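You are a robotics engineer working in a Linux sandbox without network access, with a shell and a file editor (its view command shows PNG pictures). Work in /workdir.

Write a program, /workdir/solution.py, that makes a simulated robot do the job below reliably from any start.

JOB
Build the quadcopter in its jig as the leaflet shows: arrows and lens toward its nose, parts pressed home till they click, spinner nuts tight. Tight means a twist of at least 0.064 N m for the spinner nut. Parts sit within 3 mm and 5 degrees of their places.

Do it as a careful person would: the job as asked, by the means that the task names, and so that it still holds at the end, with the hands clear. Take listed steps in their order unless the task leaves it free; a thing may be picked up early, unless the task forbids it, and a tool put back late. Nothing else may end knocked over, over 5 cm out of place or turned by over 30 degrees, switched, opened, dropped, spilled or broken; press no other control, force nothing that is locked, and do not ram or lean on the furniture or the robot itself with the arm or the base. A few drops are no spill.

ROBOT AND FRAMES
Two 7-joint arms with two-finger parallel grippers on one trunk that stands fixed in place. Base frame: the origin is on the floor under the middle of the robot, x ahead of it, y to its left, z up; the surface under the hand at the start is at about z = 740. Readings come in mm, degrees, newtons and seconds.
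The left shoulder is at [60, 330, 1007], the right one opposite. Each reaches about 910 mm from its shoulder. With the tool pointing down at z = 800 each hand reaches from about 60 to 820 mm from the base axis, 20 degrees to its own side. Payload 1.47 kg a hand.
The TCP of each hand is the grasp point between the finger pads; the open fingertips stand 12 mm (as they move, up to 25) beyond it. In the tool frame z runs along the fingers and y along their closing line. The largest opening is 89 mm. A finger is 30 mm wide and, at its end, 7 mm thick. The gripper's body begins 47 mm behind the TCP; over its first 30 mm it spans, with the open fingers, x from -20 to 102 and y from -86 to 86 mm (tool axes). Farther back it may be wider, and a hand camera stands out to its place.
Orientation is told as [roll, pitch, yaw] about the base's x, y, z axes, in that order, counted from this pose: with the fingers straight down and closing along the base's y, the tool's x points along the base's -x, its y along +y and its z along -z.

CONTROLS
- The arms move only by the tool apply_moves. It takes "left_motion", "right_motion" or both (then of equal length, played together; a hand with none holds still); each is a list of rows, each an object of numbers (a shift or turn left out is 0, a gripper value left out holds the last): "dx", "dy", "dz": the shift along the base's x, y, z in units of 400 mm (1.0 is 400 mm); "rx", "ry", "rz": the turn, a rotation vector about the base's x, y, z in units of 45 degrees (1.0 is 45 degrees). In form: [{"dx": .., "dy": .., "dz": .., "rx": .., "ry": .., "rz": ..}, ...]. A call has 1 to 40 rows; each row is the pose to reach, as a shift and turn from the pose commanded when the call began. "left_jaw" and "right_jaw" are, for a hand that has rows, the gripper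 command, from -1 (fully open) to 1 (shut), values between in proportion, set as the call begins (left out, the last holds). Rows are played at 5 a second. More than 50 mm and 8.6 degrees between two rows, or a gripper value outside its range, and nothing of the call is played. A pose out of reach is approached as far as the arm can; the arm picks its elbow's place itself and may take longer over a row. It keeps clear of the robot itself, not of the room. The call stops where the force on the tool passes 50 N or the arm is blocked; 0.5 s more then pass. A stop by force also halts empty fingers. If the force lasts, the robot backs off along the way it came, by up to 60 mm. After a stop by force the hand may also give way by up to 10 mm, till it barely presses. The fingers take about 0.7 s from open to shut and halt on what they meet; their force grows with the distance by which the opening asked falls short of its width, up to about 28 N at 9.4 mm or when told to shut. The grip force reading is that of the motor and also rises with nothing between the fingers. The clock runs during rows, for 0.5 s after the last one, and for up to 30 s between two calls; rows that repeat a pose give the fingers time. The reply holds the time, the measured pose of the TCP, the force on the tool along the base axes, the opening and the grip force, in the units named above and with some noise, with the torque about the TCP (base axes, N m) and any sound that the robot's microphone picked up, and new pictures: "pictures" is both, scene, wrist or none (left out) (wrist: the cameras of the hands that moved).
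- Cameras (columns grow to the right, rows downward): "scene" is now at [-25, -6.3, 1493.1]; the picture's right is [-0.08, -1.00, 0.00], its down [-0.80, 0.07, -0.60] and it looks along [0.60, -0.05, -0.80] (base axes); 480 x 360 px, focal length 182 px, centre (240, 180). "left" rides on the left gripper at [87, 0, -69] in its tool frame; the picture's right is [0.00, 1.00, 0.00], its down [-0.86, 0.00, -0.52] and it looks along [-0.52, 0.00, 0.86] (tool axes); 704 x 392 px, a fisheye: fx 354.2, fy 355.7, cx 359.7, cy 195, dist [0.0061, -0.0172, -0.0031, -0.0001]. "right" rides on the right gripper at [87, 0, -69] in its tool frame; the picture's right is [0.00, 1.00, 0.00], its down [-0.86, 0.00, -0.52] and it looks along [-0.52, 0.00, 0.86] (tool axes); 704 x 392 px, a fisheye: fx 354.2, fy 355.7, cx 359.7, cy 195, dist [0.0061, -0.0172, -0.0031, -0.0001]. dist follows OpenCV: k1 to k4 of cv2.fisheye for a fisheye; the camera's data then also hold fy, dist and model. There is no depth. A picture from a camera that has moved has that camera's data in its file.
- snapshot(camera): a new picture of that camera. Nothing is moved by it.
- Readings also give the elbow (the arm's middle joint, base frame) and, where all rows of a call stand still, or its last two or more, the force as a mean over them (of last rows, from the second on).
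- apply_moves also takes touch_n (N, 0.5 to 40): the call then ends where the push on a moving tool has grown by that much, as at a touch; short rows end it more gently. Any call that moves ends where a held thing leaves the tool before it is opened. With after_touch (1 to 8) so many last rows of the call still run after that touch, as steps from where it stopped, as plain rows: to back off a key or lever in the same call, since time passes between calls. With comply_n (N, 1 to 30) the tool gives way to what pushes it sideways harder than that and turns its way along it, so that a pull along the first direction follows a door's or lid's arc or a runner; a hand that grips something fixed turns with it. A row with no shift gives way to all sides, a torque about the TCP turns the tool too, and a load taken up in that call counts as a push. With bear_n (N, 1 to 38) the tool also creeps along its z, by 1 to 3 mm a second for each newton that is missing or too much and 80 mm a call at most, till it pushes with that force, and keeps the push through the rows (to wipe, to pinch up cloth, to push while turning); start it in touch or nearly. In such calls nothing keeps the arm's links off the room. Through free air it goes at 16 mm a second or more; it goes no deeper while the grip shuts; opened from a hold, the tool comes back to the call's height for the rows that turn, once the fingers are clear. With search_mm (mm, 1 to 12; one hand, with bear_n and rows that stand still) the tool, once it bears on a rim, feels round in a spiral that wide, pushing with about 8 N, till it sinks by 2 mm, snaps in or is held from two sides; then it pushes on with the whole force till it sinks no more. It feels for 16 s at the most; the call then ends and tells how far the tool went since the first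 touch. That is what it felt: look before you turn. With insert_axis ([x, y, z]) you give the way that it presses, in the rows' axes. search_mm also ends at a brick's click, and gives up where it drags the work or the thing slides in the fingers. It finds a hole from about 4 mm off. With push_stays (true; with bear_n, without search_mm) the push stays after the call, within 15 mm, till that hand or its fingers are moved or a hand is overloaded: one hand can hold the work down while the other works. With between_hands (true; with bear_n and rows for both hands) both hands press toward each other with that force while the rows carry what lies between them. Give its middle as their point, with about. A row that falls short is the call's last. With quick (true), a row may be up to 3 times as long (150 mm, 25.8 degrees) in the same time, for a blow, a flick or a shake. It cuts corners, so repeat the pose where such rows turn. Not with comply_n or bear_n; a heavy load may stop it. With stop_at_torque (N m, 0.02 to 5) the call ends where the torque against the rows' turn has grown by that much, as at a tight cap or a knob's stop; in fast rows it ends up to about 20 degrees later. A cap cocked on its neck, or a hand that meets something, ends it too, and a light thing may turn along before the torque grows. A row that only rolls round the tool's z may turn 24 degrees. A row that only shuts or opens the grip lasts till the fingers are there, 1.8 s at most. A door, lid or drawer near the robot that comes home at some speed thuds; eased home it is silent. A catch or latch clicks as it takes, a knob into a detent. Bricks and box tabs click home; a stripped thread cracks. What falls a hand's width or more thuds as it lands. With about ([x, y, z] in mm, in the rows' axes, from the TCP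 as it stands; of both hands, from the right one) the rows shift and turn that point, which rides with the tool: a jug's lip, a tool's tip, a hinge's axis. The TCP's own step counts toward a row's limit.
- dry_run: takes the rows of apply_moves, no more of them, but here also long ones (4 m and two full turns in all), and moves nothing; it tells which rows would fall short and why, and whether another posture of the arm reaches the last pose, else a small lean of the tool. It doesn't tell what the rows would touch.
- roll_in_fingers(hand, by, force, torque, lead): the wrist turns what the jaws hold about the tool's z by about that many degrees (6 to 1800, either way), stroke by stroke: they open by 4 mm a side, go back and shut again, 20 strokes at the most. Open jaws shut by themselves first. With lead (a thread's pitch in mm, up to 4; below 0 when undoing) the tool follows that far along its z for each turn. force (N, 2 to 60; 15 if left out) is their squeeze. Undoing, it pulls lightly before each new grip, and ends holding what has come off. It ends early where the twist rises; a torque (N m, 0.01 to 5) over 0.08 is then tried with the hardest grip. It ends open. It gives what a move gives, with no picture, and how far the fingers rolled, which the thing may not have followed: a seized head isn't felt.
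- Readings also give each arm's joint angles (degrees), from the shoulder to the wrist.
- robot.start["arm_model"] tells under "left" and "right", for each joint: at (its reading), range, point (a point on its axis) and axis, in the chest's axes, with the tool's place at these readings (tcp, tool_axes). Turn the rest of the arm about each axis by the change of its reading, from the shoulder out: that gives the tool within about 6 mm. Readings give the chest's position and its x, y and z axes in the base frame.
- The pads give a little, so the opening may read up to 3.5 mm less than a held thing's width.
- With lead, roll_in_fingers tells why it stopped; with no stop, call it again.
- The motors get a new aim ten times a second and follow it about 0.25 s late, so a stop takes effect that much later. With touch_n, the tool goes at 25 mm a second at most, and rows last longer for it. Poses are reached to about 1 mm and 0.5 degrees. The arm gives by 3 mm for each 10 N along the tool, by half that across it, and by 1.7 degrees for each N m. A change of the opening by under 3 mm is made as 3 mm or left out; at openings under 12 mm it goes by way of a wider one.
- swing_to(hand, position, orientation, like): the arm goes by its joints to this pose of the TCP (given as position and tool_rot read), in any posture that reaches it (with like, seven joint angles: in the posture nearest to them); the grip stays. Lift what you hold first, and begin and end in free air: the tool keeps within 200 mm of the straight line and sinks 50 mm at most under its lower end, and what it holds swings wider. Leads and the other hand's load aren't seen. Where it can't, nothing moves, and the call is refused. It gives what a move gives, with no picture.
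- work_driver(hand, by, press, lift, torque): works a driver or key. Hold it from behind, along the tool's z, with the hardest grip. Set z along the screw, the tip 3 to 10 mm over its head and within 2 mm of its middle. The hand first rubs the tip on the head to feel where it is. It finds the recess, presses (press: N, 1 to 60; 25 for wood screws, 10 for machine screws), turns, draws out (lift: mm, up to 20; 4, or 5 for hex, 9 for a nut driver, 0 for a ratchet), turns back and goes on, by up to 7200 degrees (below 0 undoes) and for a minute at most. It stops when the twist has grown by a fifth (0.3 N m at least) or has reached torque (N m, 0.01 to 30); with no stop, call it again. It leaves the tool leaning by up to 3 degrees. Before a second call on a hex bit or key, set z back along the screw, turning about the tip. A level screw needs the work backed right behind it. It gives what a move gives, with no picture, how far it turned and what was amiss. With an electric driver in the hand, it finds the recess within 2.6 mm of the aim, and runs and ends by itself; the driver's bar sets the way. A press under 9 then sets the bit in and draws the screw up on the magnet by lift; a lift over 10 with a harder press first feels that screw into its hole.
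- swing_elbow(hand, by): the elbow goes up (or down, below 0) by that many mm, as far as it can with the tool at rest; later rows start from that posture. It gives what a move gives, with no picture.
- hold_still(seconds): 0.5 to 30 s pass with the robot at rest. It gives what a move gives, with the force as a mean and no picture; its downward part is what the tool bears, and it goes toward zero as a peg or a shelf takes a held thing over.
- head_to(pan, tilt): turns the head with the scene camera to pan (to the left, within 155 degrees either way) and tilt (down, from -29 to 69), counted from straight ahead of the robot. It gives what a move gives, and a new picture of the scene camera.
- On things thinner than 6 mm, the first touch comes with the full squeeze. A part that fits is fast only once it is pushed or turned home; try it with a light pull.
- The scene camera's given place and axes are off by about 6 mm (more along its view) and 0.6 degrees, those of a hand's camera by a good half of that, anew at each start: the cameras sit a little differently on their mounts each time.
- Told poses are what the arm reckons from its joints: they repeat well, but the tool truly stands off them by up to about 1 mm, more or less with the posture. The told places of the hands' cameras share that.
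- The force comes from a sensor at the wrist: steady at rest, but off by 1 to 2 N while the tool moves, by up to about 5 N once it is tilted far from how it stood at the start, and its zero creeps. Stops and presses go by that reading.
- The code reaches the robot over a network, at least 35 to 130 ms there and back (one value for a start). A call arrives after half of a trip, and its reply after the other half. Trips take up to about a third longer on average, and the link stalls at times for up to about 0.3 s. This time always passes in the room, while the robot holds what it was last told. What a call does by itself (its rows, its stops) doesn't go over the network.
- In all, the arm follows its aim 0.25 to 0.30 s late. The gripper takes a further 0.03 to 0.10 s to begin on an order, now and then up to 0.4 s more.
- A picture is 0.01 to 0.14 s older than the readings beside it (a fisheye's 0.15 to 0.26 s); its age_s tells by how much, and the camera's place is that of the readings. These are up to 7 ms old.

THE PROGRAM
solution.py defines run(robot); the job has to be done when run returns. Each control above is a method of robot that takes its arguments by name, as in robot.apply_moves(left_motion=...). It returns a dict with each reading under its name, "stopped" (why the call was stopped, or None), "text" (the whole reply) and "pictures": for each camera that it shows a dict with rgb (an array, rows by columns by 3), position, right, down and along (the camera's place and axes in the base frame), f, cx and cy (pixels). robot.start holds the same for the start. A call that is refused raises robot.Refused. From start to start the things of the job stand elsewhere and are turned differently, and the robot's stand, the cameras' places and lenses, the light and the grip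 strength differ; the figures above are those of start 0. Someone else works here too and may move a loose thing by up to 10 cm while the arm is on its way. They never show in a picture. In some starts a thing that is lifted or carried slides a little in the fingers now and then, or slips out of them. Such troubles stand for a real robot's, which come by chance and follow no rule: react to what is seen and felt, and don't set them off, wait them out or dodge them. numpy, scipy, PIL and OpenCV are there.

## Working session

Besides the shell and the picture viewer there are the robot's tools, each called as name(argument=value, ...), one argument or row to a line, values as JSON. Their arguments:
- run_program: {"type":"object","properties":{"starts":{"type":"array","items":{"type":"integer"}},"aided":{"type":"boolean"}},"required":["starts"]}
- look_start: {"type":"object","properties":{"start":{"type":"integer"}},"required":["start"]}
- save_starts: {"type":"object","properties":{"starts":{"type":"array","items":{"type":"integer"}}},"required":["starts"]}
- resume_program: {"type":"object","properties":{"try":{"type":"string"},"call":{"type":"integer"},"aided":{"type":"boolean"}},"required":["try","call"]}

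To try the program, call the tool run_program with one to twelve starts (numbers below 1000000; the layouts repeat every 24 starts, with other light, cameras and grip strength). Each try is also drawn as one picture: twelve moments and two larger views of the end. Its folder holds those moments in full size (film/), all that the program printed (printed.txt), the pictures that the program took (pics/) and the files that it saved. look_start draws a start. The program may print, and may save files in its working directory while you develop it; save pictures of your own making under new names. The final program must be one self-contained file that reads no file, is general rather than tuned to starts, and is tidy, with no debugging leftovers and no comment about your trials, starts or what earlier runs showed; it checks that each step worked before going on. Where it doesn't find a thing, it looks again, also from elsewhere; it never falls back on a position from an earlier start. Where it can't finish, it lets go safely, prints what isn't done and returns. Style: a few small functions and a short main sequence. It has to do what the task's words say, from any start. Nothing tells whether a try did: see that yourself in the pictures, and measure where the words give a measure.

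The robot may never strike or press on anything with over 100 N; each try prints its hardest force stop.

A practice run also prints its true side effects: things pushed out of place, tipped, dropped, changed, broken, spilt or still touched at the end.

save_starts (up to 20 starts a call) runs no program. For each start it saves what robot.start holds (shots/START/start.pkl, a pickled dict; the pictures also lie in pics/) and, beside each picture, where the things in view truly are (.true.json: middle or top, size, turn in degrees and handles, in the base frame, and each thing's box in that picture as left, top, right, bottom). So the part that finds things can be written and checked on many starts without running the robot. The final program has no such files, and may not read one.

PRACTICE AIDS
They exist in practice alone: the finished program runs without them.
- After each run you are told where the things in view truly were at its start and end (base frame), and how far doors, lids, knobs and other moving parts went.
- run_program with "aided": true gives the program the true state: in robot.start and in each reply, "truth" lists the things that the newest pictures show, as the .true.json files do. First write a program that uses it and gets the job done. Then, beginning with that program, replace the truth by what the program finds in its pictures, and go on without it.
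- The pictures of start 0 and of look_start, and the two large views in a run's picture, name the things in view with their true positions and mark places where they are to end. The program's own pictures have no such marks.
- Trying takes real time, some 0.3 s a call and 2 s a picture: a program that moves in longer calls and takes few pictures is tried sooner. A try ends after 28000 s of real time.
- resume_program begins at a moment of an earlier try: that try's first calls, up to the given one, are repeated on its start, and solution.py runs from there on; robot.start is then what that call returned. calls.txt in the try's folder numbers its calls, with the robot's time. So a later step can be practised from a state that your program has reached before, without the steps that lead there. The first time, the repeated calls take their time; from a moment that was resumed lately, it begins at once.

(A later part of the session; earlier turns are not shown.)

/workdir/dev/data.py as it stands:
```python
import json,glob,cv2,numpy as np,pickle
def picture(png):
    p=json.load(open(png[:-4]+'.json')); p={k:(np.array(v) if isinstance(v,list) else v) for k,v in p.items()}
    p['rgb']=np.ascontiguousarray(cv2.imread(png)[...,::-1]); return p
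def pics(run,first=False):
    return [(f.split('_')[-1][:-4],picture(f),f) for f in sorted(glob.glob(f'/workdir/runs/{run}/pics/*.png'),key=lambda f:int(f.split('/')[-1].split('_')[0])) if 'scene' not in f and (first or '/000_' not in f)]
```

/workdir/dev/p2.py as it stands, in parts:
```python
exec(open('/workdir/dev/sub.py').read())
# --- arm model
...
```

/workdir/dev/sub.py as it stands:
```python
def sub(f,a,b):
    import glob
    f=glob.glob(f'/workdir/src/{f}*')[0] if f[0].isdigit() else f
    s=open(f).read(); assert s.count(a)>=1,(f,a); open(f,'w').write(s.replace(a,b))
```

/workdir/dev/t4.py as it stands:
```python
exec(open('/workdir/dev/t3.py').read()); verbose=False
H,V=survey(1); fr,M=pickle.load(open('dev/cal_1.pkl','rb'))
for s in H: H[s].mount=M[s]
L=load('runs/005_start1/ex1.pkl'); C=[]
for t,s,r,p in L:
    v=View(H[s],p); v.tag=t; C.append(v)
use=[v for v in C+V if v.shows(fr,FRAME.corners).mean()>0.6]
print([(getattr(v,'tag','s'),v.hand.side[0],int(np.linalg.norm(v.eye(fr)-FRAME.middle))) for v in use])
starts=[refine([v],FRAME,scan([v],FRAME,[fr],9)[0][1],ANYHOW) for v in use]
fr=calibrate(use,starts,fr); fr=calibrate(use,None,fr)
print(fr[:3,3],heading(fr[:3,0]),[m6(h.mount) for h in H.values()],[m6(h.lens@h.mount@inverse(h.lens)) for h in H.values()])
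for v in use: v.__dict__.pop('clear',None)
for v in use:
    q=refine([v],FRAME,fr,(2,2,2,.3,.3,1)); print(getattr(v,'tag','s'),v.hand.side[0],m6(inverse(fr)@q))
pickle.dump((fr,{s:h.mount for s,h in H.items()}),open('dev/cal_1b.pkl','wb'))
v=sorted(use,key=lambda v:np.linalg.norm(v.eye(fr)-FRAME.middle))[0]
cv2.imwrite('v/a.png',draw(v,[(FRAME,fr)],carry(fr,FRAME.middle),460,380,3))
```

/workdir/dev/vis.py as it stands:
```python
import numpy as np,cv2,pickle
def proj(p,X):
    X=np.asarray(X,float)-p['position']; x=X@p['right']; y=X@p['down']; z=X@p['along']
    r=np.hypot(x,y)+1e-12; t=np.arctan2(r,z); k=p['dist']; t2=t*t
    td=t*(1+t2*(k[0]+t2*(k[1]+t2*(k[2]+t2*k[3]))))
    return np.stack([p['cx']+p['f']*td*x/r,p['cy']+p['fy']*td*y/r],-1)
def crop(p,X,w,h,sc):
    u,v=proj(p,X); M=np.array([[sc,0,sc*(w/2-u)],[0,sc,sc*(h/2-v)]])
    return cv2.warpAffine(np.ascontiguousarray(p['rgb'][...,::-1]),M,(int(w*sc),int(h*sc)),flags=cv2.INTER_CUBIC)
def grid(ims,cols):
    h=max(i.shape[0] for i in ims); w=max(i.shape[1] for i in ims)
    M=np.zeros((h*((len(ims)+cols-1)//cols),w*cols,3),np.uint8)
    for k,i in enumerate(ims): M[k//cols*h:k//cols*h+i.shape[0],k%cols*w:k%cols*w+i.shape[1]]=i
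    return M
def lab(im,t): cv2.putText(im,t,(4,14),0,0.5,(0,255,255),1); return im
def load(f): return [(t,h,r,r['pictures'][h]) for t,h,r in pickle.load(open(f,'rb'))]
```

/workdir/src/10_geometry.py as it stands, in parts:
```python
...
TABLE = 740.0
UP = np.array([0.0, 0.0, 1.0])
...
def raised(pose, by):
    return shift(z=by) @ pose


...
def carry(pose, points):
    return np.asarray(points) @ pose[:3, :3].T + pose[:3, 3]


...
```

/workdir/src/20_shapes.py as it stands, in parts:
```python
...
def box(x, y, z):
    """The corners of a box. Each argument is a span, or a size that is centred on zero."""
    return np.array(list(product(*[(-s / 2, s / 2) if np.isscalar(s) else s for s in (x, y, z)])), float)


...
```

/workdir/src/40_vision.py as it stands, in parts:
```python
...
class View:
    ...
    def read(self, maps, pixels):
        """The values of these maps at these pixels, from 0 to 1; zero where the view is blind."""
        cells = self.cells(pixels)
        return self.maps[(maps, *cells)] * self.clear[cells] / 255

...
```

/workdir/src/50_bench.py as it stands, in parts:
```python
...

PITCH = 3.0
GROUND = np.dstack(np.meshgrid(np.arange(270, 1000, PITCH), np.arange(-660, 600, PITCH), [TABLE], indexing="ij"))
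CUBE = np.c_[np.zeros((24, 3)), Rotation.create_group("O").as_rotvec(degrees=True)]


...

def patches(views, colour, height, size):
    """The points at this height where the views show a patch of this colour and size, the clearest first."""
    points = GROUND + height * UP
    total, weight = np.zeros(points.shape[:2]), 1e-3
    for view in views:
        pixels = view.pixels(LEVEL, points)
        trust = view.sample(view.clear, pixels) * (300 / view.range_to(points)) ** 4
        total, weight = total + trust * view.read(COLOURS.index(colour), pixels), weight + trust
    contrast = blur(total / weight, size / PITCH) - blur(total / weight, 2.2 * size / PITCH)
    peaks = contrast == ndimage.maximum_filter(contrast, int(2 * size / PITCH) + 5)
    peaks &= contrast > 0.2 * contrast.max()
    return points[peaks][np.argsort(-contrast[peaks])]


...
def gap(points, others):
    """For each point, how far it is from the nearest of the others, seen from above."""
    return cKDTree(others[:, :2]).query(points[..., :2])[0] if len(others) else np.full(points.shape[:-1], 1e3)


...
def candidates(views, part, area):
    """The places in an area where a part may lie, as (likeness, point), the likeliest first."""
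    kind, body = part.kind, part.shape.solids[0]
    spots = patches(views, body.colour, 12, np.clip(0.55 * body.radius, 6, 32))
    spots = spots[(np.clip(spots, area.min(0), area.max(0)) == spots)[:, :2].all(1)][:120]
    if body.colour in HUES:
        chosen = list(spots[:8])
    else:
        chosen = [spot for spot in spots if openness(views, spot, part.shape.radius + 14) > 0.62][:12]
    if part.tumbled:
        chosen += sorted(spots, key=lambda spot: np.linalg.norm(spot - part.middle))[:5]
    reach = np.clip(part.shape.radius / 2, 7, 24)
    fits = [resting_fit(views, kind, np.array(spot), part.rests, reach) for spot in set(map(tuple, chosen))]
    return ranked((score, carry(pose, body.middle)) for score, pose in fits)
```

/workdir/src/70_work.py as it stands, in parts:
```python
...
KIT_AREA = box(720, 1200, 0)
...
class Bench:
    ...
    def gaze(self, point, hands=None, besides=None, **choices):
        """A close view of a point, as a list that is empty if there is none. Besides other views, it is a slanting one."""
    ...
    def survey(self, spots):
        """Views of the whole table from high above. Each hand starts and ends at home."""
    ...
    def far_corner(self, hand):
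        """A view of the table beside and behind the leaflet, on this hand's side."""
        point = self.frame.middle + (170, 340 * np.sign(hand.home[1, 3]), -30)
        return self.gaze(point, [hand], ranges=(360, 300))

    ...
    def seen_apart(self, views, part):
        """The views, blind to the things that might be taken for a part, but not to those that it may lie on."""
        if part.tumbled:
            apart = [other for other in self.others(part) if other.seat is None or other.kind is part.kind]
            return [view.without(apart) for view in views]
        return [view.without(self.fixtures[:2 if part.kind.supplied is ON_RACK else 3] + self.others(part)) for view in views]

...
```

```bash
cd /workdir; cat src/70_work.py
```

```text
# ---------------------------------------------------------------- the bench

SURE, CERTAIN, CLOSE = 0.4, 0.55, 255
# The hands keep to this area about the frame. A wall may stand just beyond it.
KIT_AREA = box(720, 1200, 0)
SURVEYS = [((480, 330), (770, 330), (770, 70), (550, 70)), ((560, 200), (620, 330), (780, 220), (620, 20))]


class Bench:
    """The two hands, and what is known of the table."""

    def __init__(self, robot):
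        self.hands = [Hand(robot, side) for side in SHOULDERS]
        self.frame, self.fixtures = None, []
        self.parts, self.views = [], []
        self.leaflets = self.clutter = NOTHING
        self.bounds = box((0, 1000), 960, 0)

    def others(self, part):
        return [other for other in self.parts if other is not part and not other.lost]

    def surroundings(self, part):
        """Points all over the known things other than this part."""
        return np.vstack([thing.points for thing in self.fixtures + self.others(part)])

    def terrain(self, hand, but=None, more=(), margin=9):
        """What is in a hand's way: the things on the table, the other hand at home, and all beyond the kit's area."""
        bodies = [carry(thing.pose, solid.corners) for thing in (*self.fixtures, *self.others(but), *more)
                  for solid in thing.shape.solids]
        (_, right, _), (back, left, _) = self.bounds.min(0), self.bounds.max(0)
        idle = next(other.home for other in self.hands if other is not hand)
        bodies += [box((back, 2000), 2000, 4000), box(4000, (left, 1000), 4000), box(4000, (-1000, right), 4000),
                   box((-400, 110), 190, 2000) + idle[:3, 3]]
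        elbow_room = (left if hand.side == "left" else -right) + 20 - abs(SHOULDERS[hand.side][1])
        return Terrain(hand.side, elbow_room, bodies, np.vstack([self.leaflets, self.clutter]), margin)

    def travel(self, hand, goal, part=None, hold=None):
        """Takes a hand to the goal, with the part that it holds, once the other hand is out of the way."""
        for other in self.hands:
            if other is not hand and distance(other.pose, other.home) > 30:
                follow(other, other.home, *plan_route(other, self.terrain(other), other.home, NOTHING))
        load = carry(hold, part.shape.surface[::4]) if part else NOTHING
        follow(hand, goal, *plan_route(hand, self.terrain(hand, part), goal, load))

    def nearest_first(self, point):
        return sorted(self.hands, key=lambda hand: np.linalg.norm(point - SHOULDERS[hand.side]))

    def gaze(self, point, hands=None, besides=None, **choices):
        """A list with one close view of a point, if one can be had. Besides other views, it is a slanting one."""
        avoided = [] if besides is None else [-UP, *[point - view.camera[:3, 3] for view in besides]]
        for hand in hands or self.nearest_first(point):
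            poses, terrain = viewpoints(hand, point, **choices), self.terrain(hand)
            room = terrain.headroom(terrain.wide, poses, np.vstack(gripper_points(FULL_OPENING, 0)))
            poses = [pose for pose in poses[(terrain.strain(poses) < 0.7) & (room > 25)]
                     if all(angle((pose @ hand.lens)[:3, 2], sight) > 30 for sight in avoided)]
            for pose in poses[:3]:
                with suppress(NoWay):
                    self.travel(hand, pose)
                    if hand.opening < 60:
                        hand.grip(FULL_OPENING)
                    return [hand.look()]
        return []

    def survey(self, spots):
        """Views of the whole table from high above. Each hand starts and ends at home."""
        views = []
        for hand in self.hands:
            hand.grip(FULL_OPENING)
            pictures = []
            for x, y in spots:
                hand.swing(viewpoints(hand, np.array([x, y * np.sign(hand.home[1, 3]), TABLE]), [380], [0])[1])
                pictures.append(hand.picture())
            hand.swing(hand.home)
            colours = np.vstack([picture["rgb"][20:240:4, 100:600:4] for picture in pictures]) + 1.0
            hand.cast = np.median(colours / colours.mean(2, keepdims=True), (0, 1)).astype(np.float32)
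            views += [View(hand, picture, hand.opening) for picture in pictures]
        return views

    def far_corner(self, hand):
        """A view of the table beside and behind the leaflet, on this hand's side."""
        point = self.frame.middle + (170, 340 * np.sign(hand.home[1, 3]), -30)
        return self.gaze(point, [hand], ranges=(360, 300))

    def go_home(self):
        for hand in self.hands:
            if distance(hand.pose, hand.home) > 30:
                self.travel(hand, hand.home)

    def map_table(self, frames):
        """Sets the cameras right on the frame, and maps the rack and whatever else stands about."""
        self.frame = Thing(FRAME, calibrate(self.views, frames))
        self.fixtures, self.bounds = [self.frame, Thing(JIG, self.frame.pose)], self.frame.middle + KIT_AREA
        self.views = [View(view.hand, view.picture, view.opening) for view in self.views]
        score, pose = find_rack([view.without(self.fixtures) for view in self.views], self.frame.pose)
        if score < SURE:
            raise Setback("the propellers' rack was not found")
        self.fixtures.append(Thing(RACK, pose))
        self.leaflets, self.clutter = skyline(self.views)
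        self.claim(*self.fixtures)

    def claim(self, *things):
        """Takes known things off the map of unknown ones."""
        self.clutter = self.clutter[gap(self.clutter, np.vstack([thing.points for thing in things])) > 22]

    def get_bearings(self):
        for hand in self.hands:
            hand.swing(shift(130, 0, 50) @ hand.home)
        for spots in SURVEYS:
            self.views += self.survey(spots)
            fits = {hand: find_frame([view for view in self.views if view.hand is hand]) for hand in self.hands}
            if all(score > 0.3 for score, _ in fits.values()):
                break
        else:
            raise Setback("the frame was not found")
        self.map_table({hand: pose for hand, (_, pose) in fits.items()})
        for hand in self.hands:
            for rolls in (-85, -60, -30), (85, 60, 30):
                self.views += self.gaze(self.frame.middle, [hand], rolls=rolls)
            self.views += self.far_corner(hand)
        self.map_table(dict.fromkeys(self.hands, self.frame.pose))

    def seen_apart(self, views, part):
        """The views, blind to the things that might be taken for a part, but not to those that it may lie on."""
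        if part.tumbled:
            apart = [other for other in self.others(part) if other.seat is None or other.kind is part.kind]
        else:
            apart = self.fixtures[:2 if part.kind.supplied is ON_RACK else 3] + self.others(part)
        return [view.without(apart) for view in views]

    def ground(self, points):
        """How high the plate is that lies under each point: the jig's, the rack's, or none."""
        plates = [(thing.shape.solids[0], carry(inverse(thing.pose), points)) for thing in self.fixtures[1:]]
        return np.max([plate.corners[:, 2].max() * (plate.depth(at * (1, 1, 0) + UP) > 0) for plate, at in plates], 0)

    def examine(self, part, point):
        """How well a part fits about this point when seen from close by, as (likeness, pose, views)."""
        close = lambda: [view for view in nearest(self.views, point) if view.range_to(point) < CLOSE]
        for count in range(3 if part.tumbled else 1):
            if len(close()) <= count:
                self.views += self.gaze(point, besides=close() if count else None)
        views = nearest(self.views, point)
        seen, reach = self.seen_apart(views, part), max(6, part.shape.radius / 4)
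        if part.tumbled:
            score, pose = loose_fit(seen, part.kind, point, self.ground, self.surroundings(part))
        else:
            score, pose = resting_fit(seen, part.kind, point, part.rests, reach, self.ground(point))
        points = carry(pose, part.shape.corners)
        sunk = np.percentile(TABLE + self.ground(points) - points[:, 2], 98)
        return score - 0.1 * (not close()), raised(pose, np.clip(sunk, 0, 3)), views[:2]

    def search(self, part):
        """Looks for a part in the views at hand and checks the likeliest places; tells whether it is found."""
        fits = candidates(self.seen_apart(self.views, part), part, self.frame.middle + 0.95 * KIT_AREA)
        if part.tumbled:
            last = np.r_[part.middle[:2], min(part.middle[2], self.frame.middle[2] + 20)]
            fits = ranked((score + 0.2 * ramp(np.linalg.norm(point - last), 200, 60), point) for score, point in fits)
            fits.insert(3, (SURE, last))
        found = [(SURE, None, [])]
        for score, point in fits[:5 if part.tumbled else 4]:
            if score > 0.6 * SURE and ranked(found)[0][0] < CERTAIN:
                found.append(self.examine(part, point))
        _, pose, views = ranked(found)[0]
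        if views:
            part.pose, part.views, part.lost = pose, views, False
            self.claim(part)
        return bool(views)

    def fresh_views(self):
        """Sets of new views to find a part in: of the whole table, and then also from close by all round the frame."""
        for spots, reach in zip(SURVEYS * 2, (70, 130, 45, 200)):
            self.go_home()
            views = self.survey(spots) + [view for hand in self.hands for view in self.far_corner(hand)]
            yield views
            ring = carry(self.frame.pose, lathe((reach, 10), sides=4))
            yield views + [view for point in ring for view in self.gaze(point)]

    def find(self, part):
        """Finds a part, looking again and from elsewhere if need be."""
        for views in chain([self.views], self.fresh_views()):
            self.views = views
            if self.search(part):
                return
        raise DeadEnd(f"the {part.kind.name} was not found")

    def take_stock(self):
        """Finds every part of the kit, those with a colour of their own first."""
        for name, _ in sorted(SEATS, key=lambda seat: KINDS[seat[0]].shape.solids[0].colour not in HUES):
            part = Thing(KINDS[name].shape, None, KINDS[name])
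            self.find(part)
            self.parts.append(part)
            if part.shape is DECK:
                self.fixtures.append(Thing(STAND, raised(part.pose, TABLE - part.pose[2, 3])))
        self.views = []

    def sight(self, part, view):
        """Corrects the pose of a part by a new view of it."""
        views, expected = self.seen_apart([view, *part.views], part), part.pose
        turned = [nudge(expected, part.shape.solids[0].middle, (0, 0, 0, 0, 0, a)) for a in (90, 180, 270)]
        fits = [best_fit(views[:1], part.shape, poses, 6) for poses in ([expected], turned)]
        backing = [score + np.mean([scan([one], part.shape, [pose], 2.4)[0][0] for one in views])
                   for score, pose in fits]
        score, pose = fits[int(backing[1] > backing[0] + 0.08)]
        pose = min((pose @ twin for twin in part.kind.twins), key=lambda same: twist(same, expected))
        moved = distance(pose, expected) > 4 or twist(pose, expected) > 10
        part.lost = score < SURE or (moved and score < CERTAIN)
        if part.lost:
            raise Setback("it does not lie where it was expected")
        unmoved = distance(pose, expected) < 2 and twist(pose, expected) < 6
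        part.pose, part.views = refine(views[:3], part.shape, pose) if unmoved else pose, [view, *part.views[:2]]

    def recover(self, part):
        """Finds a part that is not where it was."""
        self.views = self.gaze(part.middle * (1, 1, 0) + TABLE * UP, ranges=(300, 250))
        self.find(part)

    def free_spots(self, part, hand, seat):
        """Bare spots that are new to a part, and handy for this hand and the one nearest its seat; with their costs."""
        spots = np.array(list(product(range(350, 560, 20), range(-340, 341, 20), [TABLE])))
        room = gap(spots, np.vstack([self.clutter, self.surroundings(part)])) - part.shape.radius
        hands = hand, self.nearest_first(seat[:3, 3])[0]
        reach = [np.linalg.norm(spots - SHOULDERS[one.side], axis=1) for one in hands]
        costs = sum(((span - 500) / 130) ** 2 for span in reach) + (np.clip(70 - room, 0, None) / 35) ** 2
        costs += np.linalg.norm(spots - part.middle, axis=1) / 500 + (np.clip(430 - spots[:, 0], 0, None) / 90) ** 2
        costs += sum((gap(spots, stay[None]) < 60) + (spots[:, 1] / 300) ** 2 for stay in part.stays)
        chosen = []
        for k in np.argsort(costs):
            if room[k] > 25 and len(chosen) < 5 and all(np.linalg.norm(spots[k] - spots[j]) > 70 for j in chosen):
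                chosen.append(k)
        return spots[chosen], costs[chosen]

    def plan_fitting(self, part, seat):
        """The best move that takes a part straight to its seat, or None."""
        ends = np.array([self.frame.pose @ seat @ twin for twin in part.kind.twins])
        choice, leans = grips(part.kind.name), (50, 65 if part.shape is ANTENNA else 20)
        return cheapest(plan_move(hand, self.terrain(hand, part), part, choice, ends, leans, firmly=True)
                        for hand in self.hands)

    def ways_out(self, part):
        """The ways in which a part is free to slide toward more room or nearer a hand, as (merit, way)."""
        known, unknown = self.surroundings(part), np.vstack([self.clutter, self.leaflets])
        points, low, high = np.vstack([unknown, known]), part.points[:, 2].min(), part.points[:, 2].max()
        tall = points[points[:, 2] > low + 5]
        level = np.vstack([unknown, known[(known[:, 2] > low + 2) & (known[:, 2] < high - 1)]])
        reach = lambda point: min(np.linalg.norm(point - shoulder) for shoulder in SHOULDERS.values())
        merit = lambda point: min(gap(point, tall), 70) / 12 - max(reach(point) - 600, 0) / 60
        room = lambda way: gap(np.array([part.points + share * way for share in (0.4, 0.7, 1)]), level).min()
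        return [(merit(part.middle + way), way) for way in lathe((50, 0), (25, 0), sides=12)
                if merit(part.middle + way) > merit(part.middle) and room(way) > min(3, room(0))]

    def plan_pushing(self, part):
        """A push that slides a part toward more room, as (hand, tool pose, way); or None."""
        ways, pushes = self.ways_out(part), []
        for hand in self.hands:
            terrain = self.terrain(hand, part, margin=4)
            for merit, way in ways:
                cost, tool = plan_push(hand, terrain, part, way)
                cost += sum(way @ earlier > 0.9 * way @ way for earlier in part.pushes)
                pushes.append((merit - cost, hand, tool, way))
        return next((push for merit, *push in ranked(pushes) if np.isfinite(merit)), None)

    def plan_staging(self, part, seat, roughly=False, **options):
        """The best move that sets a part down at a free spot, as nearly upright as it can be got; or None."""
        kind, seat = part.kind, self.frame.pose @ seat
        rests = list(product(kind.tilts, [0]))
        choice, ways = grips(kind.name), (rests[0], *kind.rocking, *rests[1:])
        if roughly:
            choice, ways = rough_grips(part), [(shift(*-part.pose[:3, 3]) @ part.pose, 0)]
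        places = [(hand, self.terrain(hand, part, **options), *self.free_spots(part, hand, seat))
                  for hand in self.hands]
        twins = kind.twins[::len(kind.twins) // 4 or 1]
        for way in ways:
            rest, moves = lying_about(kind.shape, np.zeros(3), [way])[0], []
            for hand, terrain, spots, costs in places:
                ends = np.array([shift(x, y) @ turn(z=a) @ rest for x, y, _ in spots for a in range(0, 360, 20)])
                askew = [min(twist(end @ twin, seat) for twin in twins) for end in ends]
                averted = 3 * ramp(dot(ends[:, :2, 2], unit(ends[:, :2, 3] - SHOULDERS[hand.side][:2]))[:, 0], -0.3, -1)
                extra = 0.5 * costs.repeat(18) + np.array(askew) / 180 + averted
                moves.append(plan_move(hand, terrain, part, choice, ends, (65, 70), extra))
            if any(moves):
                return cheapest(moves)
        return None
```

```bash
cd /workdir; cat src/80_build.py; cat /tmp/t4.py; cat dev/sub.py; cat dev/build.sh
```

```text
# ---------------------------------------------------------------- building

PUSHES, FIRM_PUSHES = (16, 20, 24), (20, 26, 32)
TIGHT, NUT_LEAD, NUT_WIDTH = 0.064, 0.8, 15.6
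ATTEMPTS, STROKES = 30, 36


class Builder(Bench):
    """The steps of the work. Each raises a Setback where it fails, with the hand empty and clear."""

    def pick(self, part, move):
        """Lifts a part, once a last look has shown it in its place; returns its pose in the tool's axes."""
        hand, grip, part.pose = move.hand, move.grip, move.start
        opening = self.terrain(hand, part).opening(part.pose @ grip, move.width)
        hand.grip(opening)
        self.travel(hand, part.pose @ grip @ shift(z=-STANDOFF))
        self.sight(part, hand.look())
        if distance(part.pose, move.start) > 4 or twist(part.pose, move.start) > 10:
            raise Setback("it has shifted")
        tool = part.pose @ grip
        hand.settle(tool @ shift(z=-30))
        # What has to turn in the fingers only does so cleanly if they reach right down to the surface under it.
        hand.feel(tool[:3, 3] - hand.pose[:3, 3] - (0 if move.firm else 2) * UP, 5)
        held = distance(hand.pose, tool) < 2.7 and hand.close_on(move.width * move.firm, move.width)
        across, _, deeper = (inverse(tool) @ hand.pose)[:3, 3]
        if not held or hand.feel(25 * UP, 20, pace=5):
            part.lost = part.tumbled = True
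            hand.withdraw(opening)
            raise Setback("the fingers did not get hold of it")
        part.views = []
        return shift(-across, 0, -deeper) @ inverse(grip)

    def handle(self, part, move, finish):
        """Picks a part up and finishes the move with it. If that fails, the part is put back where it was."""
        part.attempts.append(move)
        hand, hold = move.hand, self.pick(part, move)
        try:
            finish(part, move, hold)
            part.attempts.pop()
        except Setback:
            if hand.holding:
                self.put_back(part, move, hold)
            elif hand.dropped:
                part.pose, part.lost, part.tumbled = hand.pose @ hold, True, True
                hand.grip(move.width)
            hand.load = None
            raise

    def put_back(self, part, move, hold):
        hand, part.lost, part.tumbled = move.hand, True, True
        try:
            hand.move(raised(hand.aim, 25), pace=15)
            self.set_down(part, move._replace(end=move.start), hold)
        except Setback:
            if hand.holding:
                hand.feel(-hand.pose[2, 3] * UP + TABLE * UP)
                hand.withdraw(move.width + USUAL_PLAY)
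            part.pose = hand.pose @ hold

    def set_down(self, part, move, hold):
        """Sets a held part down, and looks how it has come to rest."""
        hand, tool = move.hand, move.end @ inverse(hold)
        self.travel(hand, raised(tool, 20), part, hold)
        hand.feel(tool[:3, 3] - hand.pose[:3, 3] - 1.5 * UP, 3)
        # A propeller that is pinched by the edges of a blade rolls on to its side.
        rolled = part.kind.supplied is ON_RACK and hand.opening < move.width - 7
        part.pose = raised(move.end @ part.kind.tilts[1], 6.3) if rolled else righted(move.end)
        part.tumbled = part.lost = True
        part.stays.append(part.middle)
        hand.grip(self.terrain(hand, part).opening(tool, move.width))
        hand.withdraw()
        self.views = [hand.look()]
        views = self.seen_apart(self.views, part)
        score, pose = best_fit(views, part.shape, [part.pose], 4)
        rival = resting_fit(views, part.kind, part.core, part.rests, max(12, part.shape.radius / 3))[0]
        if score > max(SURE, rival - 0.1):
            part.pose, part.views, part.lost = pose, self.views, False

    def frame_seen(self, views, *hiding):
        """The pose of the frame as these views have it, which takes in the small errors of the arm and the camera."""
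        fitted = [part for part in self.parts if part.seat is not None]
        views = [view.without([*fitted, *hiding]) for view in views]
        return refine(views, FRAME, self.frame.pose, (1, 1, 0.2, 0.05, 0.05, 0.3))

    def in_hand(self, part, hand, view, hold):
        """Just how a held part sits in the fingers by this view. If it has slid, it is to be gripped anew."""
        shape, pose, axes = part.shape, hand.pose @ hold, hand.pose
        spin = 4 if part.kind.supplied is ON_RACK else 0.5
        if spin > 1:
            pose = scan([view], shape, [pose @ turn(z=a) for a in range(-24, 25, 4)], 0)[0][1]
        firm = refine([view], shape, pose, (1.2, 0.7, 0.2, 0.3, 1, spin), axes)
        slides = [nudge(pose, shape.solids[0].middle, (0, 0, z, 0, a, 0), axes)
                  for z in (3.5, 5, 7, 10) for a in (-10, -5, 0, 5, 10)]
        score, rival = likeness([view], shape, firm)[0], scan([view], shape, slides, 1.2, axes[:3, :2].T)[0][0]
        if max(rival, 0.5 * SURE) > score + 0.04 * len(part.attempts):
            raise Setback("it has slid in the fingers")
        return inverse(hand.pose) @ firm

    def fit(self, part, move, hold):
        """Brings a held part over its seat, lines it up by a picture, and presses it home."""
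        hand, kind, seat = move.hand, part.kind, inverse(self.frame.pose) @ move.end
        self.travel(hand, raised(move.end, kind.entry + 12) @ inverse(hold), part, hold)
        view, zero, hand.clicked = hand.look(), hand.force[2], False
        hold = hold if part.shape is NUT else self.in_hand(part, hand, view, hold)
        tool = self.frame_seen([view], Thing(part.shape, hand.pose @ hold)) @ seat @ inverse(hold)
        height = lambda: hand.pose[2, 3] - tool[2, 3]
        astray = lambda: np.hypot(*(hand.pose - tool)[:2, 3]) > (7 if kind.clicks else 5)
        short = lambda: not hand.clicked and height() > max(2.8, kind.entry / 2)
        hand.settle(raised(tool, kind.entry + 4))
        hand.feel(-(kind.entry + 5) * UP)
        if height() > kind.entry + 2.8:
            raise Setback("it has slid in the fingers")
        for _ in range(2):
            if short() and not astray():
                hand.press([12], zero, search_mm=4)
        if not (short() or astray() or hand.clicked or part.shape is NUT):
            hand.press(PUSHES if kind.clicks else PUSHES[1:2], zero)
        if not hand.clicked and (short() or hand.dropped or astray()):
            raise Setback("it did not go into its seat")
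        if not hand.clicked and height() < -6:
            self.offset_seen(part, seat, [hand.look()])
        opening = self.terrain(hand, part).opening(tool, move.width)
        part.pose, part.seat = move.end, seat
        hand.withdraw(opening)
        part.fast = hand.clicked

    def secure(self, part):
        """Sees to it that a part which is in its seat is fast there. One that isn't is to be taken anew."""
        try:
            if part.shape is NUT:
                part.fast = self.tighten(part)
            elif part.kind.supplied is ON_RACK:
                part.fast = self.sits_home(part, 5)
            else:
                rests_home = self.sits_home(part) and not part.kind.clicks
                part.fast = rests_home or self.push_home(part) or self.sits_home(part)
            if not part.fast and part.shape is not NUT:
                raise Unseated("it does not sit home")
        except Unseated:
            part.seat, part.lost, part.tumbled = None, True, True
            raise

    def sits_home(self, part, play=2):
        """Whether a part is seen all the way down in its seat. In doubt, a second view decides."""
        hand = min(self.hands, key=lambda hand: distance(hand.pose, part.pose))
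        views = [hand.look()] if distance(hand.pose, part.pose) < 130 else self.gaze(part.middle)
        with suppress(Unseated):
            if self.offset_seen(part, part.seat, views) < 0.75 * play:
                return True
        return self.offset_seen(part, part.seat, views + self.gaze(part.middle, besides=views)) < play

    def offset_seen(self, part, seat, views):
        """How far above its seat the views show a part."""
        if not views:
            raise Setback("no hand could look at it")
        seat = self.frame_seen(views) @ seat
        score, pose = best_fit(views, part.shape, [raised(seat, z) for z in (0, 2, 4, 7)], 1.2, (0.4, 0.4, 3, 1, 1, 2))
        if score < 0.7 * SURE:
            raise Unseated("it is not to be seen in its seat")
        return pose[2, 3] - seat[2, 3]

    def take_stance(self, part, point, depth, width, rolls=(0,)):
        """Brings a hand over a fitted part, along a line through this point; returns the hand and its pose at work."""
        choices = []
        for hand in self.hands:
            poses, terrain = stances(hand, point, fingertips(width) - depth), self.terrain(hand, part)
            costs = np.mean([terrain.cost(poses @ turn(z=roll), width) for roll in rolls], 0) + (lean(poses) / 4) ** 2
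            choices.append((costs.min() + distance(hand.pose, part.pose) / 500, hand, poses[costs.argmin()]))
        cost, hand, tool = min(choices, key=lambda choice: choice[0])
        if not np.isfinite(cost):
            raise Setback("no hand can get at it")
        hand.grip(width and width + 8)
        self.travel(hand, tool @ shift(z=-STANDOFF))
        tool = self.frame_seen([hand.look()]) @ inverse(self.frame.pose) @ tool
        hand.settle(tool @ shift(z=-18))
        return hand, tool

    def push_home(self, part):
        """Presses on a fitted part with the shut fingers; tells whether it clicked."""
        hand, _ = self.take_stance(part, carry(part.pose, part.shape.corners[:, 2].max() * UP), -3, 0)
        zero, hand.clicked = hand.force[2], False
        hand.feel(-35 * UP)
        hand.press(FIRM_PUSHES, zero)
        hand.withdraw()
        return hand.clicked

    def tighten(self, nut):
        """Screws a nut down its shaft and tells whether it is tight. Once it bears, its twist is read all the way."""
        hand, tool = self.take_stance(nut, carry(nut.pose, 6.5 * UP), 4, NUT_WIDTH, range(-90, 1, 18))
        hand.settle(tool)
        felt = 0
        try:
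            for stroke in range(STROKES):
                bearing = felt > 0.5 * TIGHT
                felt = hand.wring(raised(tool, -min(2.5, stroke * NUT_LEAD / 4)), NUT_WIDTH + 8, 11 if bearing else 1)
                if hand.opening < NUT_WIDTH - 3:
                    raise Unseated("it is not on its shaft")
                if bearing and felt > 1.05 * TIGHT:
                    return True
            return False
        finally:
            hand.withdraw(NUT_WIDTH + 8)

    def push_clear(self, part, hand, tool, way):
        """Slides a part over the table with the shut fingers."""
        part.pushes.append(way)
        hand.grip(0)
        self.travel(hand, raised(tool, STANDOFF))
        hand.settle(raised(tool, 20))
        hand.feel(-23 * UP, 3)
        part.pose, part.lost, part.tumbled = shift(*0.7 * way) @ part.pose, True, True
        hand.feel(way, 12)
        hand.move(raised(hand.aim, STANDOFF), pace=15)

    def make_room(self, part):
        """Frees a part that can't be gripped: moves a neighbour, grips with less room to spare, or pushes it clear."""
        for other in sorted(self.others(part), key=lambda other: gap(other.points, part.points).min()):
            move = other.seat is None and gap(other.points, part.points).min() < 45 and self.plan_staging(other, LEVEL)
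            if move:
                return self.handle(other, move, self.set_down)
        for roughly, margin in (False, 3), (True, 9), (True, 3):
            if move := self.plan_staging(part, LEVEL, roughly, margin=margin):
                return self.handle(part, move, self.set_down)
        if push := self.plan_pushing(part):
            return self.push_clear(part, *push)
        part.lost = True
        raise Setback("no way to grip it was found")

    def stage(self, part, seat):
        """One move toward having the part upright at a handy spot."""
        if move := self.plan_staging(part, seat):
            self.handle(part, move, self.set_down)
        else:
            self.make_room(part)

    def persist(self, part, step):
        """Repeats a step with a part until the step tells that it is done."""
        for _ in range(ATTEMPTS):
            try:
                for lost in [other for other in self.parts if other.lost]:
                    self.recover(lost)
                if step():
                    return
            except Setback as setback:
                print(f"Trying the {part.kind.name} again: {setback}.")
        raise DeadEnd(f"the {part.kind.name} could not be fitted")

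    def install(self, part, seat):
        """One step toward having the part fast in its seat; tells whether it is. A place that keeps failing is left."""
        failures = sum(distance(move.start, part.pose) < 20 for move in part.attempts)
        if part.seat is not None:
            self.secure(part)
        elif move := failures % 4 < 3 and self.plan_fitting(part, seat):
            self.handle(part, move, self.fit)
        else:
            self.stage(part, seat)
        return part.fast

    def fetch_early(self, part):
        """Moves a part if those that are fitted before it would keep the hands from it; tells whether it may stay."""
        last = max(k for k, (name, _) in enumerate(SEATS) if name == part.kind.name)
        earlier = [Thing(KINDS[name].shape, self.frame.pose @ seat) for name, seat in SEATS[:last]]
        if gap(part.middle, self.frame.points) > 90 or self.plan_staging(part, LEVEL, more=earlier):
            return True
        self.stage(part, LEVEL)
        return False

    def build(self, step):
        """Does one step of the leaflet. Parts that lie on top of others go first, each to the nearest free seat."""
        free = list(step)
        while free:
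            _, part, k = ranked((100 * part.middle[2] - distance(part.pose, self.frame.pose @ seat), part, k)
                                for part in self.parts for k, (name, seat) in enumerate(free)
                                if part.seat is None and part.kind.name == name)[0]
            seat = free.pop(k)[1]
            self.persist(part, lambda: self.install(part, seat))

    def stand_down(self):
        """Takes the hands clear, and tells what is left to do."""
        for hand in self.hands:
            with suppress(Setback):
                hand.move(raised(hand.aim, 40))
        with suppress(Setback):
            self.go_home()
        left = Counter(name for name, _ in SEATS) - Counter(part.kind.name for part in self.parts if part.fast)
        missing = ", ".join(f"{count} x {name}" for name, count in left.items())
        print(f"Not fitted: {missing}." if left else "The quadcopter is built.")


def run(robot):
    builder = Builder(robot)
    try:
        builder.get_bearings()
        builder.take_stock()
        for part in builder.parts:
            with suppress(DeadEnd):
                builder.persist(part, lambda: builder.fetch_early(part))
        for step in LEAFLET:
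            builder.build(step)
    except (Setback, DeadEnd) as reason:
        print(f"Stopped: {reason}.")
    builder.stand_down()
exec(open('/workdir/dev/env.py').read())
import re
from multiprocessing import Pool
def job(a):
    run,c,name,at,truth=a
    try: b=state(run,c)
    except KeyError: return None
    R=runviews(run); part=min([p for p in b.parts if p.kind.name==name and p.seat is None],key=lambda p:np.linalg.norm(p.middle-at)); part.tumbled=True
    for p in b.parts: p.lost=False
    V=[R[k]() for k in sorted(R) if c-12<k<=c+2]; 
    if not V: return None
    views=nearest(V,at); t=time.time()
    s,pose=loose_fit(b.seen_apart(views,part),part.kind,at,b.ground,b.surroundings(part))
    return f'{run} {c} {name} {s:.2f} err {np.linalg.norm(carry(pose,part.shape.middle)-truth):.0f} tilt {angle(pose[:3,2],UP):.0f} {time.time()-t:.0f}s'
J=[]
for f in sorted(glob.glob('runs/05[35]_*/log.txt')):
    if not os.path.exists(f.replace('log.txt','views.pkl')): continue
    last=0
    for l in open(f):
        m=re.search(r'c(\d+)\]\s+examine True (deck|battery|antenna|\w+ propeller)@\[(.*?)\].*truth\[(.*?)\]',l)
        if m and int(m[1])>200 and int(m[1])!=last: last=int(m[1]); J.append((f.split('/')[1],last,m[2],np.array(m[3].split(),float),np.array(m[4].split(),float)))
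with Pool(2) as pool:
    for r in pool.imap(job,J):
        if r: print(r,flush=True)
def sub(f,a,b):
    import glob
    f=glob.glob(f'/workdir/src/{f}*')[0] if f[0].isdigit() else f
    s=open(f).read(); assert s.count(a)>=1,(f,a); open(f,'w').write(s.replace(a,b))
#!/bin/bash
# build.sh [extra files...] : concatenates src and the given dev files into solution.py, and checks that it loads
cd /workdir; cat src/*.py "$@" > solution.py; mkdir -p /tmp/chk; cd /tmp/chk
python - <<'P'
import runpy,symtable,builtins
g=runpy.run_path('/workdir/solution.py'); assert callable(g['run'])
def walk(t):
    for s in t.get_symbols():
        if s.is_global() and s.is_referenced() and s.get_name() not in g and not hasattr(builtins,s.get_name()) and s.get_name()!='RESUME' and t.get_name()!='top': print('UNDEFINED',s.get_name(),'in',t.get_name())
    for c in t.get_children(): walk(c)
walk(symtable.symtable(open('/workdir/solution.py').read(),'s','exec'))
P
wc -l /workdir/solution.py
```

```bash
cd /workdir; rm -rf /tmp/src_bak6; cp -r src /tmp/src_bak6; cat > /tmp/e1.py <<'E'
exec(open('/workdir/dev/sub.py').read())
sub('50','''PITCH = 3.0
GROUND = np.dstack(np.meshgrid(np.arange(270, 1000, PITCH), np.arange(-660, 600, PITCH), [TABLE], indexing="ij"))
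''','''PITCH = 3.0
TABLE_TOP = np.dstack(np.meshgrid(np.arange(180, 1000, PITCH), np.arange(-660, 600, PITCH), [TABLE], indexing="ij"))
GROUND = TABLE_TOP[TABLE_TOP[:, 0, 0] >= 270]
''')
sub('50','''def patches(views, colour, height, size):''','''def patches(views, colour, height, size, ground=GROUND):''')
sub('50','''    points = GROUND + height * UP
''','''    points = ground + height * UP
''')
sub('50','''    spots = patches(views, body.colour, 12, np.clip(0.55 * body.radius, 6, 32))
''','''    spots = patches(views, body.colour, 12, np.clip(0.55 * body.radius, 6, 32), TABLE_TOP if part.tumbled else GROUND)
''')
sub('70','''KIT_AREA = box(720, 1200, 0)
''','''KIT_AREA = box(720, 1200, 0)
# A part that has been dropped may roll on as far as the table's near edge.
ROLLING_AREA = box((-410, 342), 1140, 0)
''')
sub('70','''        fits = candidates(self.seen_apart(self.views, part), part, self.frame.middle + 0.95 * KIT_AREA)
''','''        area = self.frame.middle + (ROLLING_AREA if part.tumbled else 0.95 * KIT_AREA)
        fits = candidates(self.seen_apart(self.views, part), part, area)
''')
sub('70','''            views = self.survey(spots) + [view for hand in self.hands for view in self.far_corner(hand)]
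''','''            views = self.survey(spots) + [view for hand in self.hands for view in self.far_corner(hand)]
            views += self.gaze(self.frame.middle + (-330, 0, -30), ranges=(360, 300))
''')
sub('70','''        return score - 0.1 * (not close()), raised(pose, np.clip(sunk, 0, 3)), views[:2]
''','''        on_clutter = part.tumbled and gap(carry(pose, part.shape.middle), self.clutter) < 6
        return score - 0.1 * (not close()) - 0.15 * on_clutter, raised(pose, np.clip(sunk, 0, 3)), views[:2]
''')
E
python /tmp/e1.py; grep -n "tumbled" src/*.py | head -40; grep -n "^def box" -A8 src/*.py; awk 'length>120{print FILENAME": "FNR}' src/*.py; sed -n 1,200p src/60_plan.py | grep -n "def viewpoints" -A22
```

```text
src/50_bench.py:17:        self.tumbled = self.lost = self.fast = False
src/50_bench.py:34:        return list(product(self.kind.tilts, [0])) if self.tumbled else self.kind.supplied
src/50_bench.py:164:    spots = patches(views, body.colour, 12, np.clip(0.55 * body.radius, 6, 32), TABLE_TOP if part.tumbled else GROUND)
src/50_bench.py:170:    if part.tumbled:
src/70_work.py:128:        if part.tumbled:
src/70_work.py:142:        for count in range(3 if part.tumbled else 1):
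src/70_work.py:147:        if part.tumbled:
src/70_work.py:153:        on_clutter = part.tumbled and gap(carry(pose, part.shape.middle), self.clutter) < 6
src/70_work.py:158:        area = self.frame.middle + (ROLLING_AREA if part.tumbled else 0.95 * KIT_AREA)
src/70_work.py:160:        if part.tumbled:
src/70_work.py:165:        for score, point in fits[:5 if part.tumbled else 4]:
src/80_build.py:29:            part.lost = part.tumbled = True
src/80_build.py:46:                part.pose, part.lost, part.tumbled = hand.pose @ hold, True, True
src/80_build.py:52:        hand, part.lost, part.tumbled = move.hand, True, True
src/80_build.py:70:        part.tumbled = part.lost = True
src/80_build.py:142:            part.seat, part.lost, part.tumbled = None, True, True
src/80_build.py:213:        part.pose, part.lost, part.tumbled = shift(*0.7 * way) @ part.pose, True, True
src/20_shapes.py:5:def box(x, y, z):
src/20_shapes.py-6-    """The corners of a box. Each argument is a span, or a size that is centred on zero."""
src/20_shapes.py-7-    return np.array(list(product(*[(-s / 2, s / 2) if np.isscalar(s) else s for s in (x, y, z)])), float)
src/20_shapes.py-8-
src/20_shapes.py-9-
src/20_shapes.py-10-def lathe(*profile, x=0.0, y=0.0, sides=24):
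src/20_shapes.py-11-    """The corners of a round body, from pairs of radius and height."""
src/20_shapes.py-12-    around = np.arange(sides) * 2 * np.pi / sides
src/20_shapes.py-13-    return np.array([(x + r * np.cos(a), y + r * np.sin(a), z) for r, z in profile for a in around])
```

```bash
cd /workdir; cat > /tmp/e2.py <<'E'
exec(open('/workdir/dev/sub.py').read())
sub('50','''    spots = patches(views, body.colour, 12, np.clip(0.55 * body.radius, 6, 32), TABLE_TOP if part.tumbled else GROUND)
''','''    ground = GROUND if part.pose is None else TABLE_TOP
    spots = patches(views, body.colour, 12, np.clip(0.55 * body.radius, 6, 32), ground)
''')
sub('70','''# A part that has been dropped may roll on as far as the table's near edge.
ROLLING_AREA = box((-410, 342), 1140, 0)
''','''# A part that has gone astray may lie as far forward as the table's near edge.
STRAY_AREA = box((-410, 342), 1140, 0)
''')
sub('70','''(ROLLING_AREA if part.tumbled else 0.95 * KIT_AREA)''','''(0.95 * KIT_AREA if part.pose is None else STRAY_AREA)''')
E
python /tmp/e2.py; grep -n "def viewpoints" -A22 src/*.py; cat dev/env.py; sed -n 1,60p dev/sim.py; ls runs | tail -8
```

```text
src/60_plan.py:222:def viewpoints(hand, point, ranges=(215, 250), rolls=(0, 35, -35, 70, -70, 110, -110)):
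src/60_plan.py-223-    """Tool poses from which the hand's camera looks straight at a point, the better ones first."""
src/60_plan.py-224-    tilts = 20, 31, 10, 42, 55, -5, 66
src/60_plan.py-225-    poses = [(facing(hand.side, point, tilt, roll), span) for span, roll, tilt in product(ranges, rolls, tilts)]
src/60_plan.py-226-    return np.array([shift(*point - carry(pose @ hand.lens, span * UP)) @ pose for pose, span in poses])
src/60_plan.py-227-
src/60_plan.py-228-
src/60_plan.py-229-def stances(hand, point, depth):
src/60_plan.py-230-    """Nearly upright tool poses whose axis runs through a point this far beyond the TCP."""
src/60_plan.py-231-    return np.array([facing(hand.side, point, tilt, roll) @ shift(z=-depth)
src/60_plan.py-232-                     for tilt, roll in product((0, 2, 4, 6, 9, 12), range(-150, 151, 15))])
import sys,glob,time,pickle,json,os; sys.path.insert(0,'/workdir/dev')
os.environ['OPENBLAS_NUM_THREADS']='1'
for f in sorted(glob.glob('/workdir/src/*.py')): exec(compile(open(f).read(),f,'exec'))
cv2.setNumThreads(1)
from vis import grid,lab,load
from data import pics,picture
np.set_printoptions(precision=2,suppress=True,linewidth=200,legacy='1.25')
class FakeHand:
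    def __init__(s,side,mount=None): s.side=side; s.mount=np.eye(4) if mount is None else mount; s.lens=shift(86.7,0,-68.8)@turn(y=-31.14)@turn(z=90); s.cast=None; s.opening=89; s.offset=LEVEL
def castof(P):
    A=np.array([p['rgb'][20:240:4,100:600:4] for p in P]).reshape(-1,3).astype('f')+1; return np.median(A/A.mean(1,keepdims=True),0)
def m6(M): return np.r_[M[:3,3],turn_between(np.eye(4),M)]
def draw(v,items,centre=None,w=120,h=120,sc=2,text=''):
    u,vv=v.pixels(np.eye(4),np.array(centre,float)) if centre is not None else (352,196)
    if centre is None: w,h=704,392
    M=np.array([[sc,0,sc*(w/2-u)],[0,sc,sc*(h/2-vv)]])
    im=cv2.warpAffine(np.ascontiguousarray(v.picture['rgb'][...,::-1]),M,(int(w*sc),int(h*sc)),flags=cv2.INTER_CUBIC)
    im=np.clip(im.astype('f')*max(1,210/max(30,np.percentile(im,99))),0,255).astype('u1')
    for sh,pose in items:
        for q in v.outline(sh,pose)[1]@M[:,:2].T+M[:,2]: cv2.circle(im,(int(q[0]*16),int(q[1]*16)),10,(255,255,0),-1,cv2.LINE_AA,4)
    return lab(im,text)
def truths(n): return json.load(open(f'/workdir/shots/{n%24}/pics/000_scene.true.json'))['things']
def runviews(run):
    """call -> function giving the View"""
    F={tuple(np.round(json.load(open(f))['position'],1)):f[:-5]+'.png' for f in sorted(glob.glob(f'/workdir/runs/{run}/pics/*.json')) if 'true' not in f}
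    S=glob.glob(f'/workdir/runs/{run}/state_*'); O=pickle.load(open(S[0],'rb')).get('offsets',{}) if S else {}
    K=np.array(list(F)); names=list(F.values()); out={}
    for c,s,meta,op,pose,mount,cast,lens in pickle.load(open(f'/workdir/runs/{run}/views.pkl','rb')):
        def make(s=s,meta=meta,op=op,pose=pose,mount=mount,cast=cast,lens=lens):
            h=FakeHand(s,mount); h.offset=O.get(s,LEVEL); h.cast,h.lens,h.pose,h.opening=cast,lens,pose,op
            return View(h,dict(meta,rgb=picture(names[np.linalg.norm(K-meta['position'],axis=1).argmin()])['rgb']),op)
        out[c]=make
    return out
def state(run,call):
    c=max(k for k in [int(f.split('_')[-1][:-4]) for f in glob.glob(f'/workdir/runs/{run}/state_*')] if k<=call)
    d=pickle.load(open(f'/workdir/runs/{run}/state_{c}.pkl','rb')); b=Builder.__new__(Builder); b.hands=[]
    for side,(mount,cast,lens,load) in zip(SHOULDERS,d['hands']):
        h=FakeHand(side,mount); h.offset=d.get('offsets',{}).get(side,LEVEL); h.cast,h.lens=cast,lens; h.aim=h.pose=h.home=shift(*SHOULDERS[side])@shift(290)@OUTWARD; b.hands.append(h)
    b.frame,b.clutter,b.bounds,b.parts,b.views=Thing(FRAME,d['frame']),d['clutter'],d['frame'][:3,3]+KIT_AREA,[],[]; b.fixtures=[b.frame,Thing(JIG,d['frame']),Thing(RACK,d['rack']),Thing(STAND,d.get('stand',d['frame']@shift(49,-170)))]
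    b.leaflets=d.get('leaflets',np.zeros((0,3)))
    for name,pose,seat,tumbled,lost in d['parts']:
        p=Thing(KINDS[name].shape,pose,KINDS[name]); p.seat,p.tumbled,p.lost=seat,tumbled,lost; b.parts.append(p)
    return b
def terms(v,shape,pose):
    _,pixels,normals,colours,ends=v.outline(shape,pose); F=shape.faces(v.eye(pose)); sh=v.shows(pose,F[0])
    T=[(pixels,edge_map(normals),1+ends,0.5),(pixels+3.5*normals,colours,ends,-0.3),*(v.mirror_terms if shape is NUT else v.paint_terms)(shape,pose,*(c[sh] for c in F))]
    return np.array([w*(v.read(np.broadcast_to(m,len(at)),at)*s).sum()/max(s.sum(),2) for at,m,s,w in T])
def surveyed(run):
    """the state after stock-taking and all views"""
    b=state(run,10**6) if glob.glob(f'/workdir/runs/{run}/state_*') else None
    R=runviews(run); P=pics(run); H={}
    for c,f in R.items():
        v=f(); H[v.hand.side]=v.hand
    if b:
        for h in b.hands: H[h.side]=h
    return b,[View(H[s],p,89) for s,p,f in P]
exec(open('/workdir/dev/mc.py').read().split("if __name__")[0])
LOG=[]
def handle(b,part,m,finish):
    part.attempts.append(m); h=m.hand; h.opening=m.width+9; h.aim=h.home; fit=finish.__name__=='fit'
    try:
        plan_route(h,b.terrain(h),m.start@m.grip@shift(z=-50),np.zeros((0,3)))
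        h.opening=m.width; h.aim=raised(m.start@m.grip,25); plan_route(h,b.terrain(h,part),raised(m.end@m.grip,part.kind.entry+12 if fit else 20),carry(inverse(m.grip),part.shape.surface[::4]))
    except Setback: LOG.append('NOROUTE'); raise
    part.attempts.pop(); LOG.append(('.' if fit else '/' if m.firm else '~')+(f'c{m.cost:.0f}' if m.cost>4 else ''))
    if fit: part.pose,part.seat,part.fast=m.end,inverse(b.frame.pose)@m.end,True
    else: part.pose,part.tumbled=righted(m.end),True; part.stays.append(part.middle)
def push_clear(b,part,hand,tool,way):
    hand.opening=0; hand.aim=hand.home; part.pushes.append(way)
    try: plan_route(hand,b.terrain(hand),raised(tool,50),np.zeros((0,3)))
    except Setback: LOG.append('NOROUTE'); raise
    LOG.append(f'PUSH{heading(way):.0f}/{np.linalg.norm(way):.0f}l{lean(tool):.0f}z{carry(tool,fingertips(0)*UP)[2]-part.points[:,2].max():.0f} '); part.pose=shift(*0.7*way)@part.pose; part.pose=raised(part.pose,TABLE+b.ground(part.points).max()-part.points[:,2].min())
def recover(b,part): part.lost=False; LOG.append('LOST')
Builder.handle,Builder.push_clear,Builder.recover=handle,push_clear,recover
import builtins; print=lambda *a,**k: None if str(a[0]).startswith('Trying') else builtins.print(*a,**k)
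ATTEMPTS=10
def whole(n):
    b=world(n); LOG.clear(); t0=time.time()
    for part in b.parts:
        with suppress(DeadEnd): b.persist(part,lambda:b.fetch_early(part))
    for step in LEAFLET:
        LOG.append(' '+step[0][0][:3]+':')
        try: b.build(step)
        except DeadEnd: LOG.append("STUCK")
        except (ValueError,IndexError): LOG.append('missing')
    return f'{n}: '+''.join(LOG)+f' {time.time()-t0:.0f}s'
def trial(a):
    n,k,name,seed=a; b=world(n); rng=np.random.default_rng(seed); spot=b.parts.pop(k).middle; kind=KINDS[name]
    for _ in range(30):
        part=Thing(kind.shape,None,kind); part.pose=turn(z=rng.uniform(0,360))@lying_about(kind.shape,np.zeros(3),kind.supplied[:1])[0]; part.pose=shift(*(spot-part.middle)[:2])@part.pose
        if gap(part.points,np.vstack([b.clutter,*[t.points for t in b.fixtures+b.parts]])).min()>12: break
    else: return None
    b.parts.append(part); seat=next(s for nm,s in SEATS if nm==name); LOG.clear(); p0=part.pose
    try: b.persist(part,lambda:b.install(part,seat)); ok=True
    except DeadEnd: ok=False
    return ok,a,spot.round()[:2],(spot-b.frame.pose[:3,3]).round()[:2],''.join(LOG)
def hard():
    out=[]
    for n in list(range(12))+[k for k in worlds() if k>11]:
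        b=world(n)
        for k,p in enumerate(b.parts):
            if p.kind.name[-3:] in('ler','ler') and 'prop' in p.kind.name: continue
            if min(np.linalg.norm((p.middle-s)[:2]) for s in SHOULDERS.values())>745 or gap(p.points,b.clutter).min()<30: out.append((n,k))
    return out
NAMES_=['motor','speed controller','receiver','camera','antenna','puck','battery','nut']
if __name__=='__main__':
    from multiprocessing import Pool
    with Pool(2) as pool:
        if sys.argv[1]=='whole':
            for r in pool.imap(whole,eval(sys.argv[2])): print(r,flush=True)
        else:
            H=hard(); rng=np.random.default_rng(0); J=eval(sys.argv[2]) if sys.argv[1]=='only' else [(*H[rng.integers(len(H))],NAMES_[i%8],i) for i in range(int(sys.argv[2]))]; R=[r for r in pool.imap(trial,J) if r]
            for r in R:
                if not r[0] or 'PUSH' in r[-1] or 'NOR' in r[-1]: print(*r)
            print(len(H),len(R),sum(r[0] for r in R),[r[1] for r in R if not r[0]])
054_start149
054_start150
055_start200
055_start203
055_start205
055_start210
055_start214
055_start217
```

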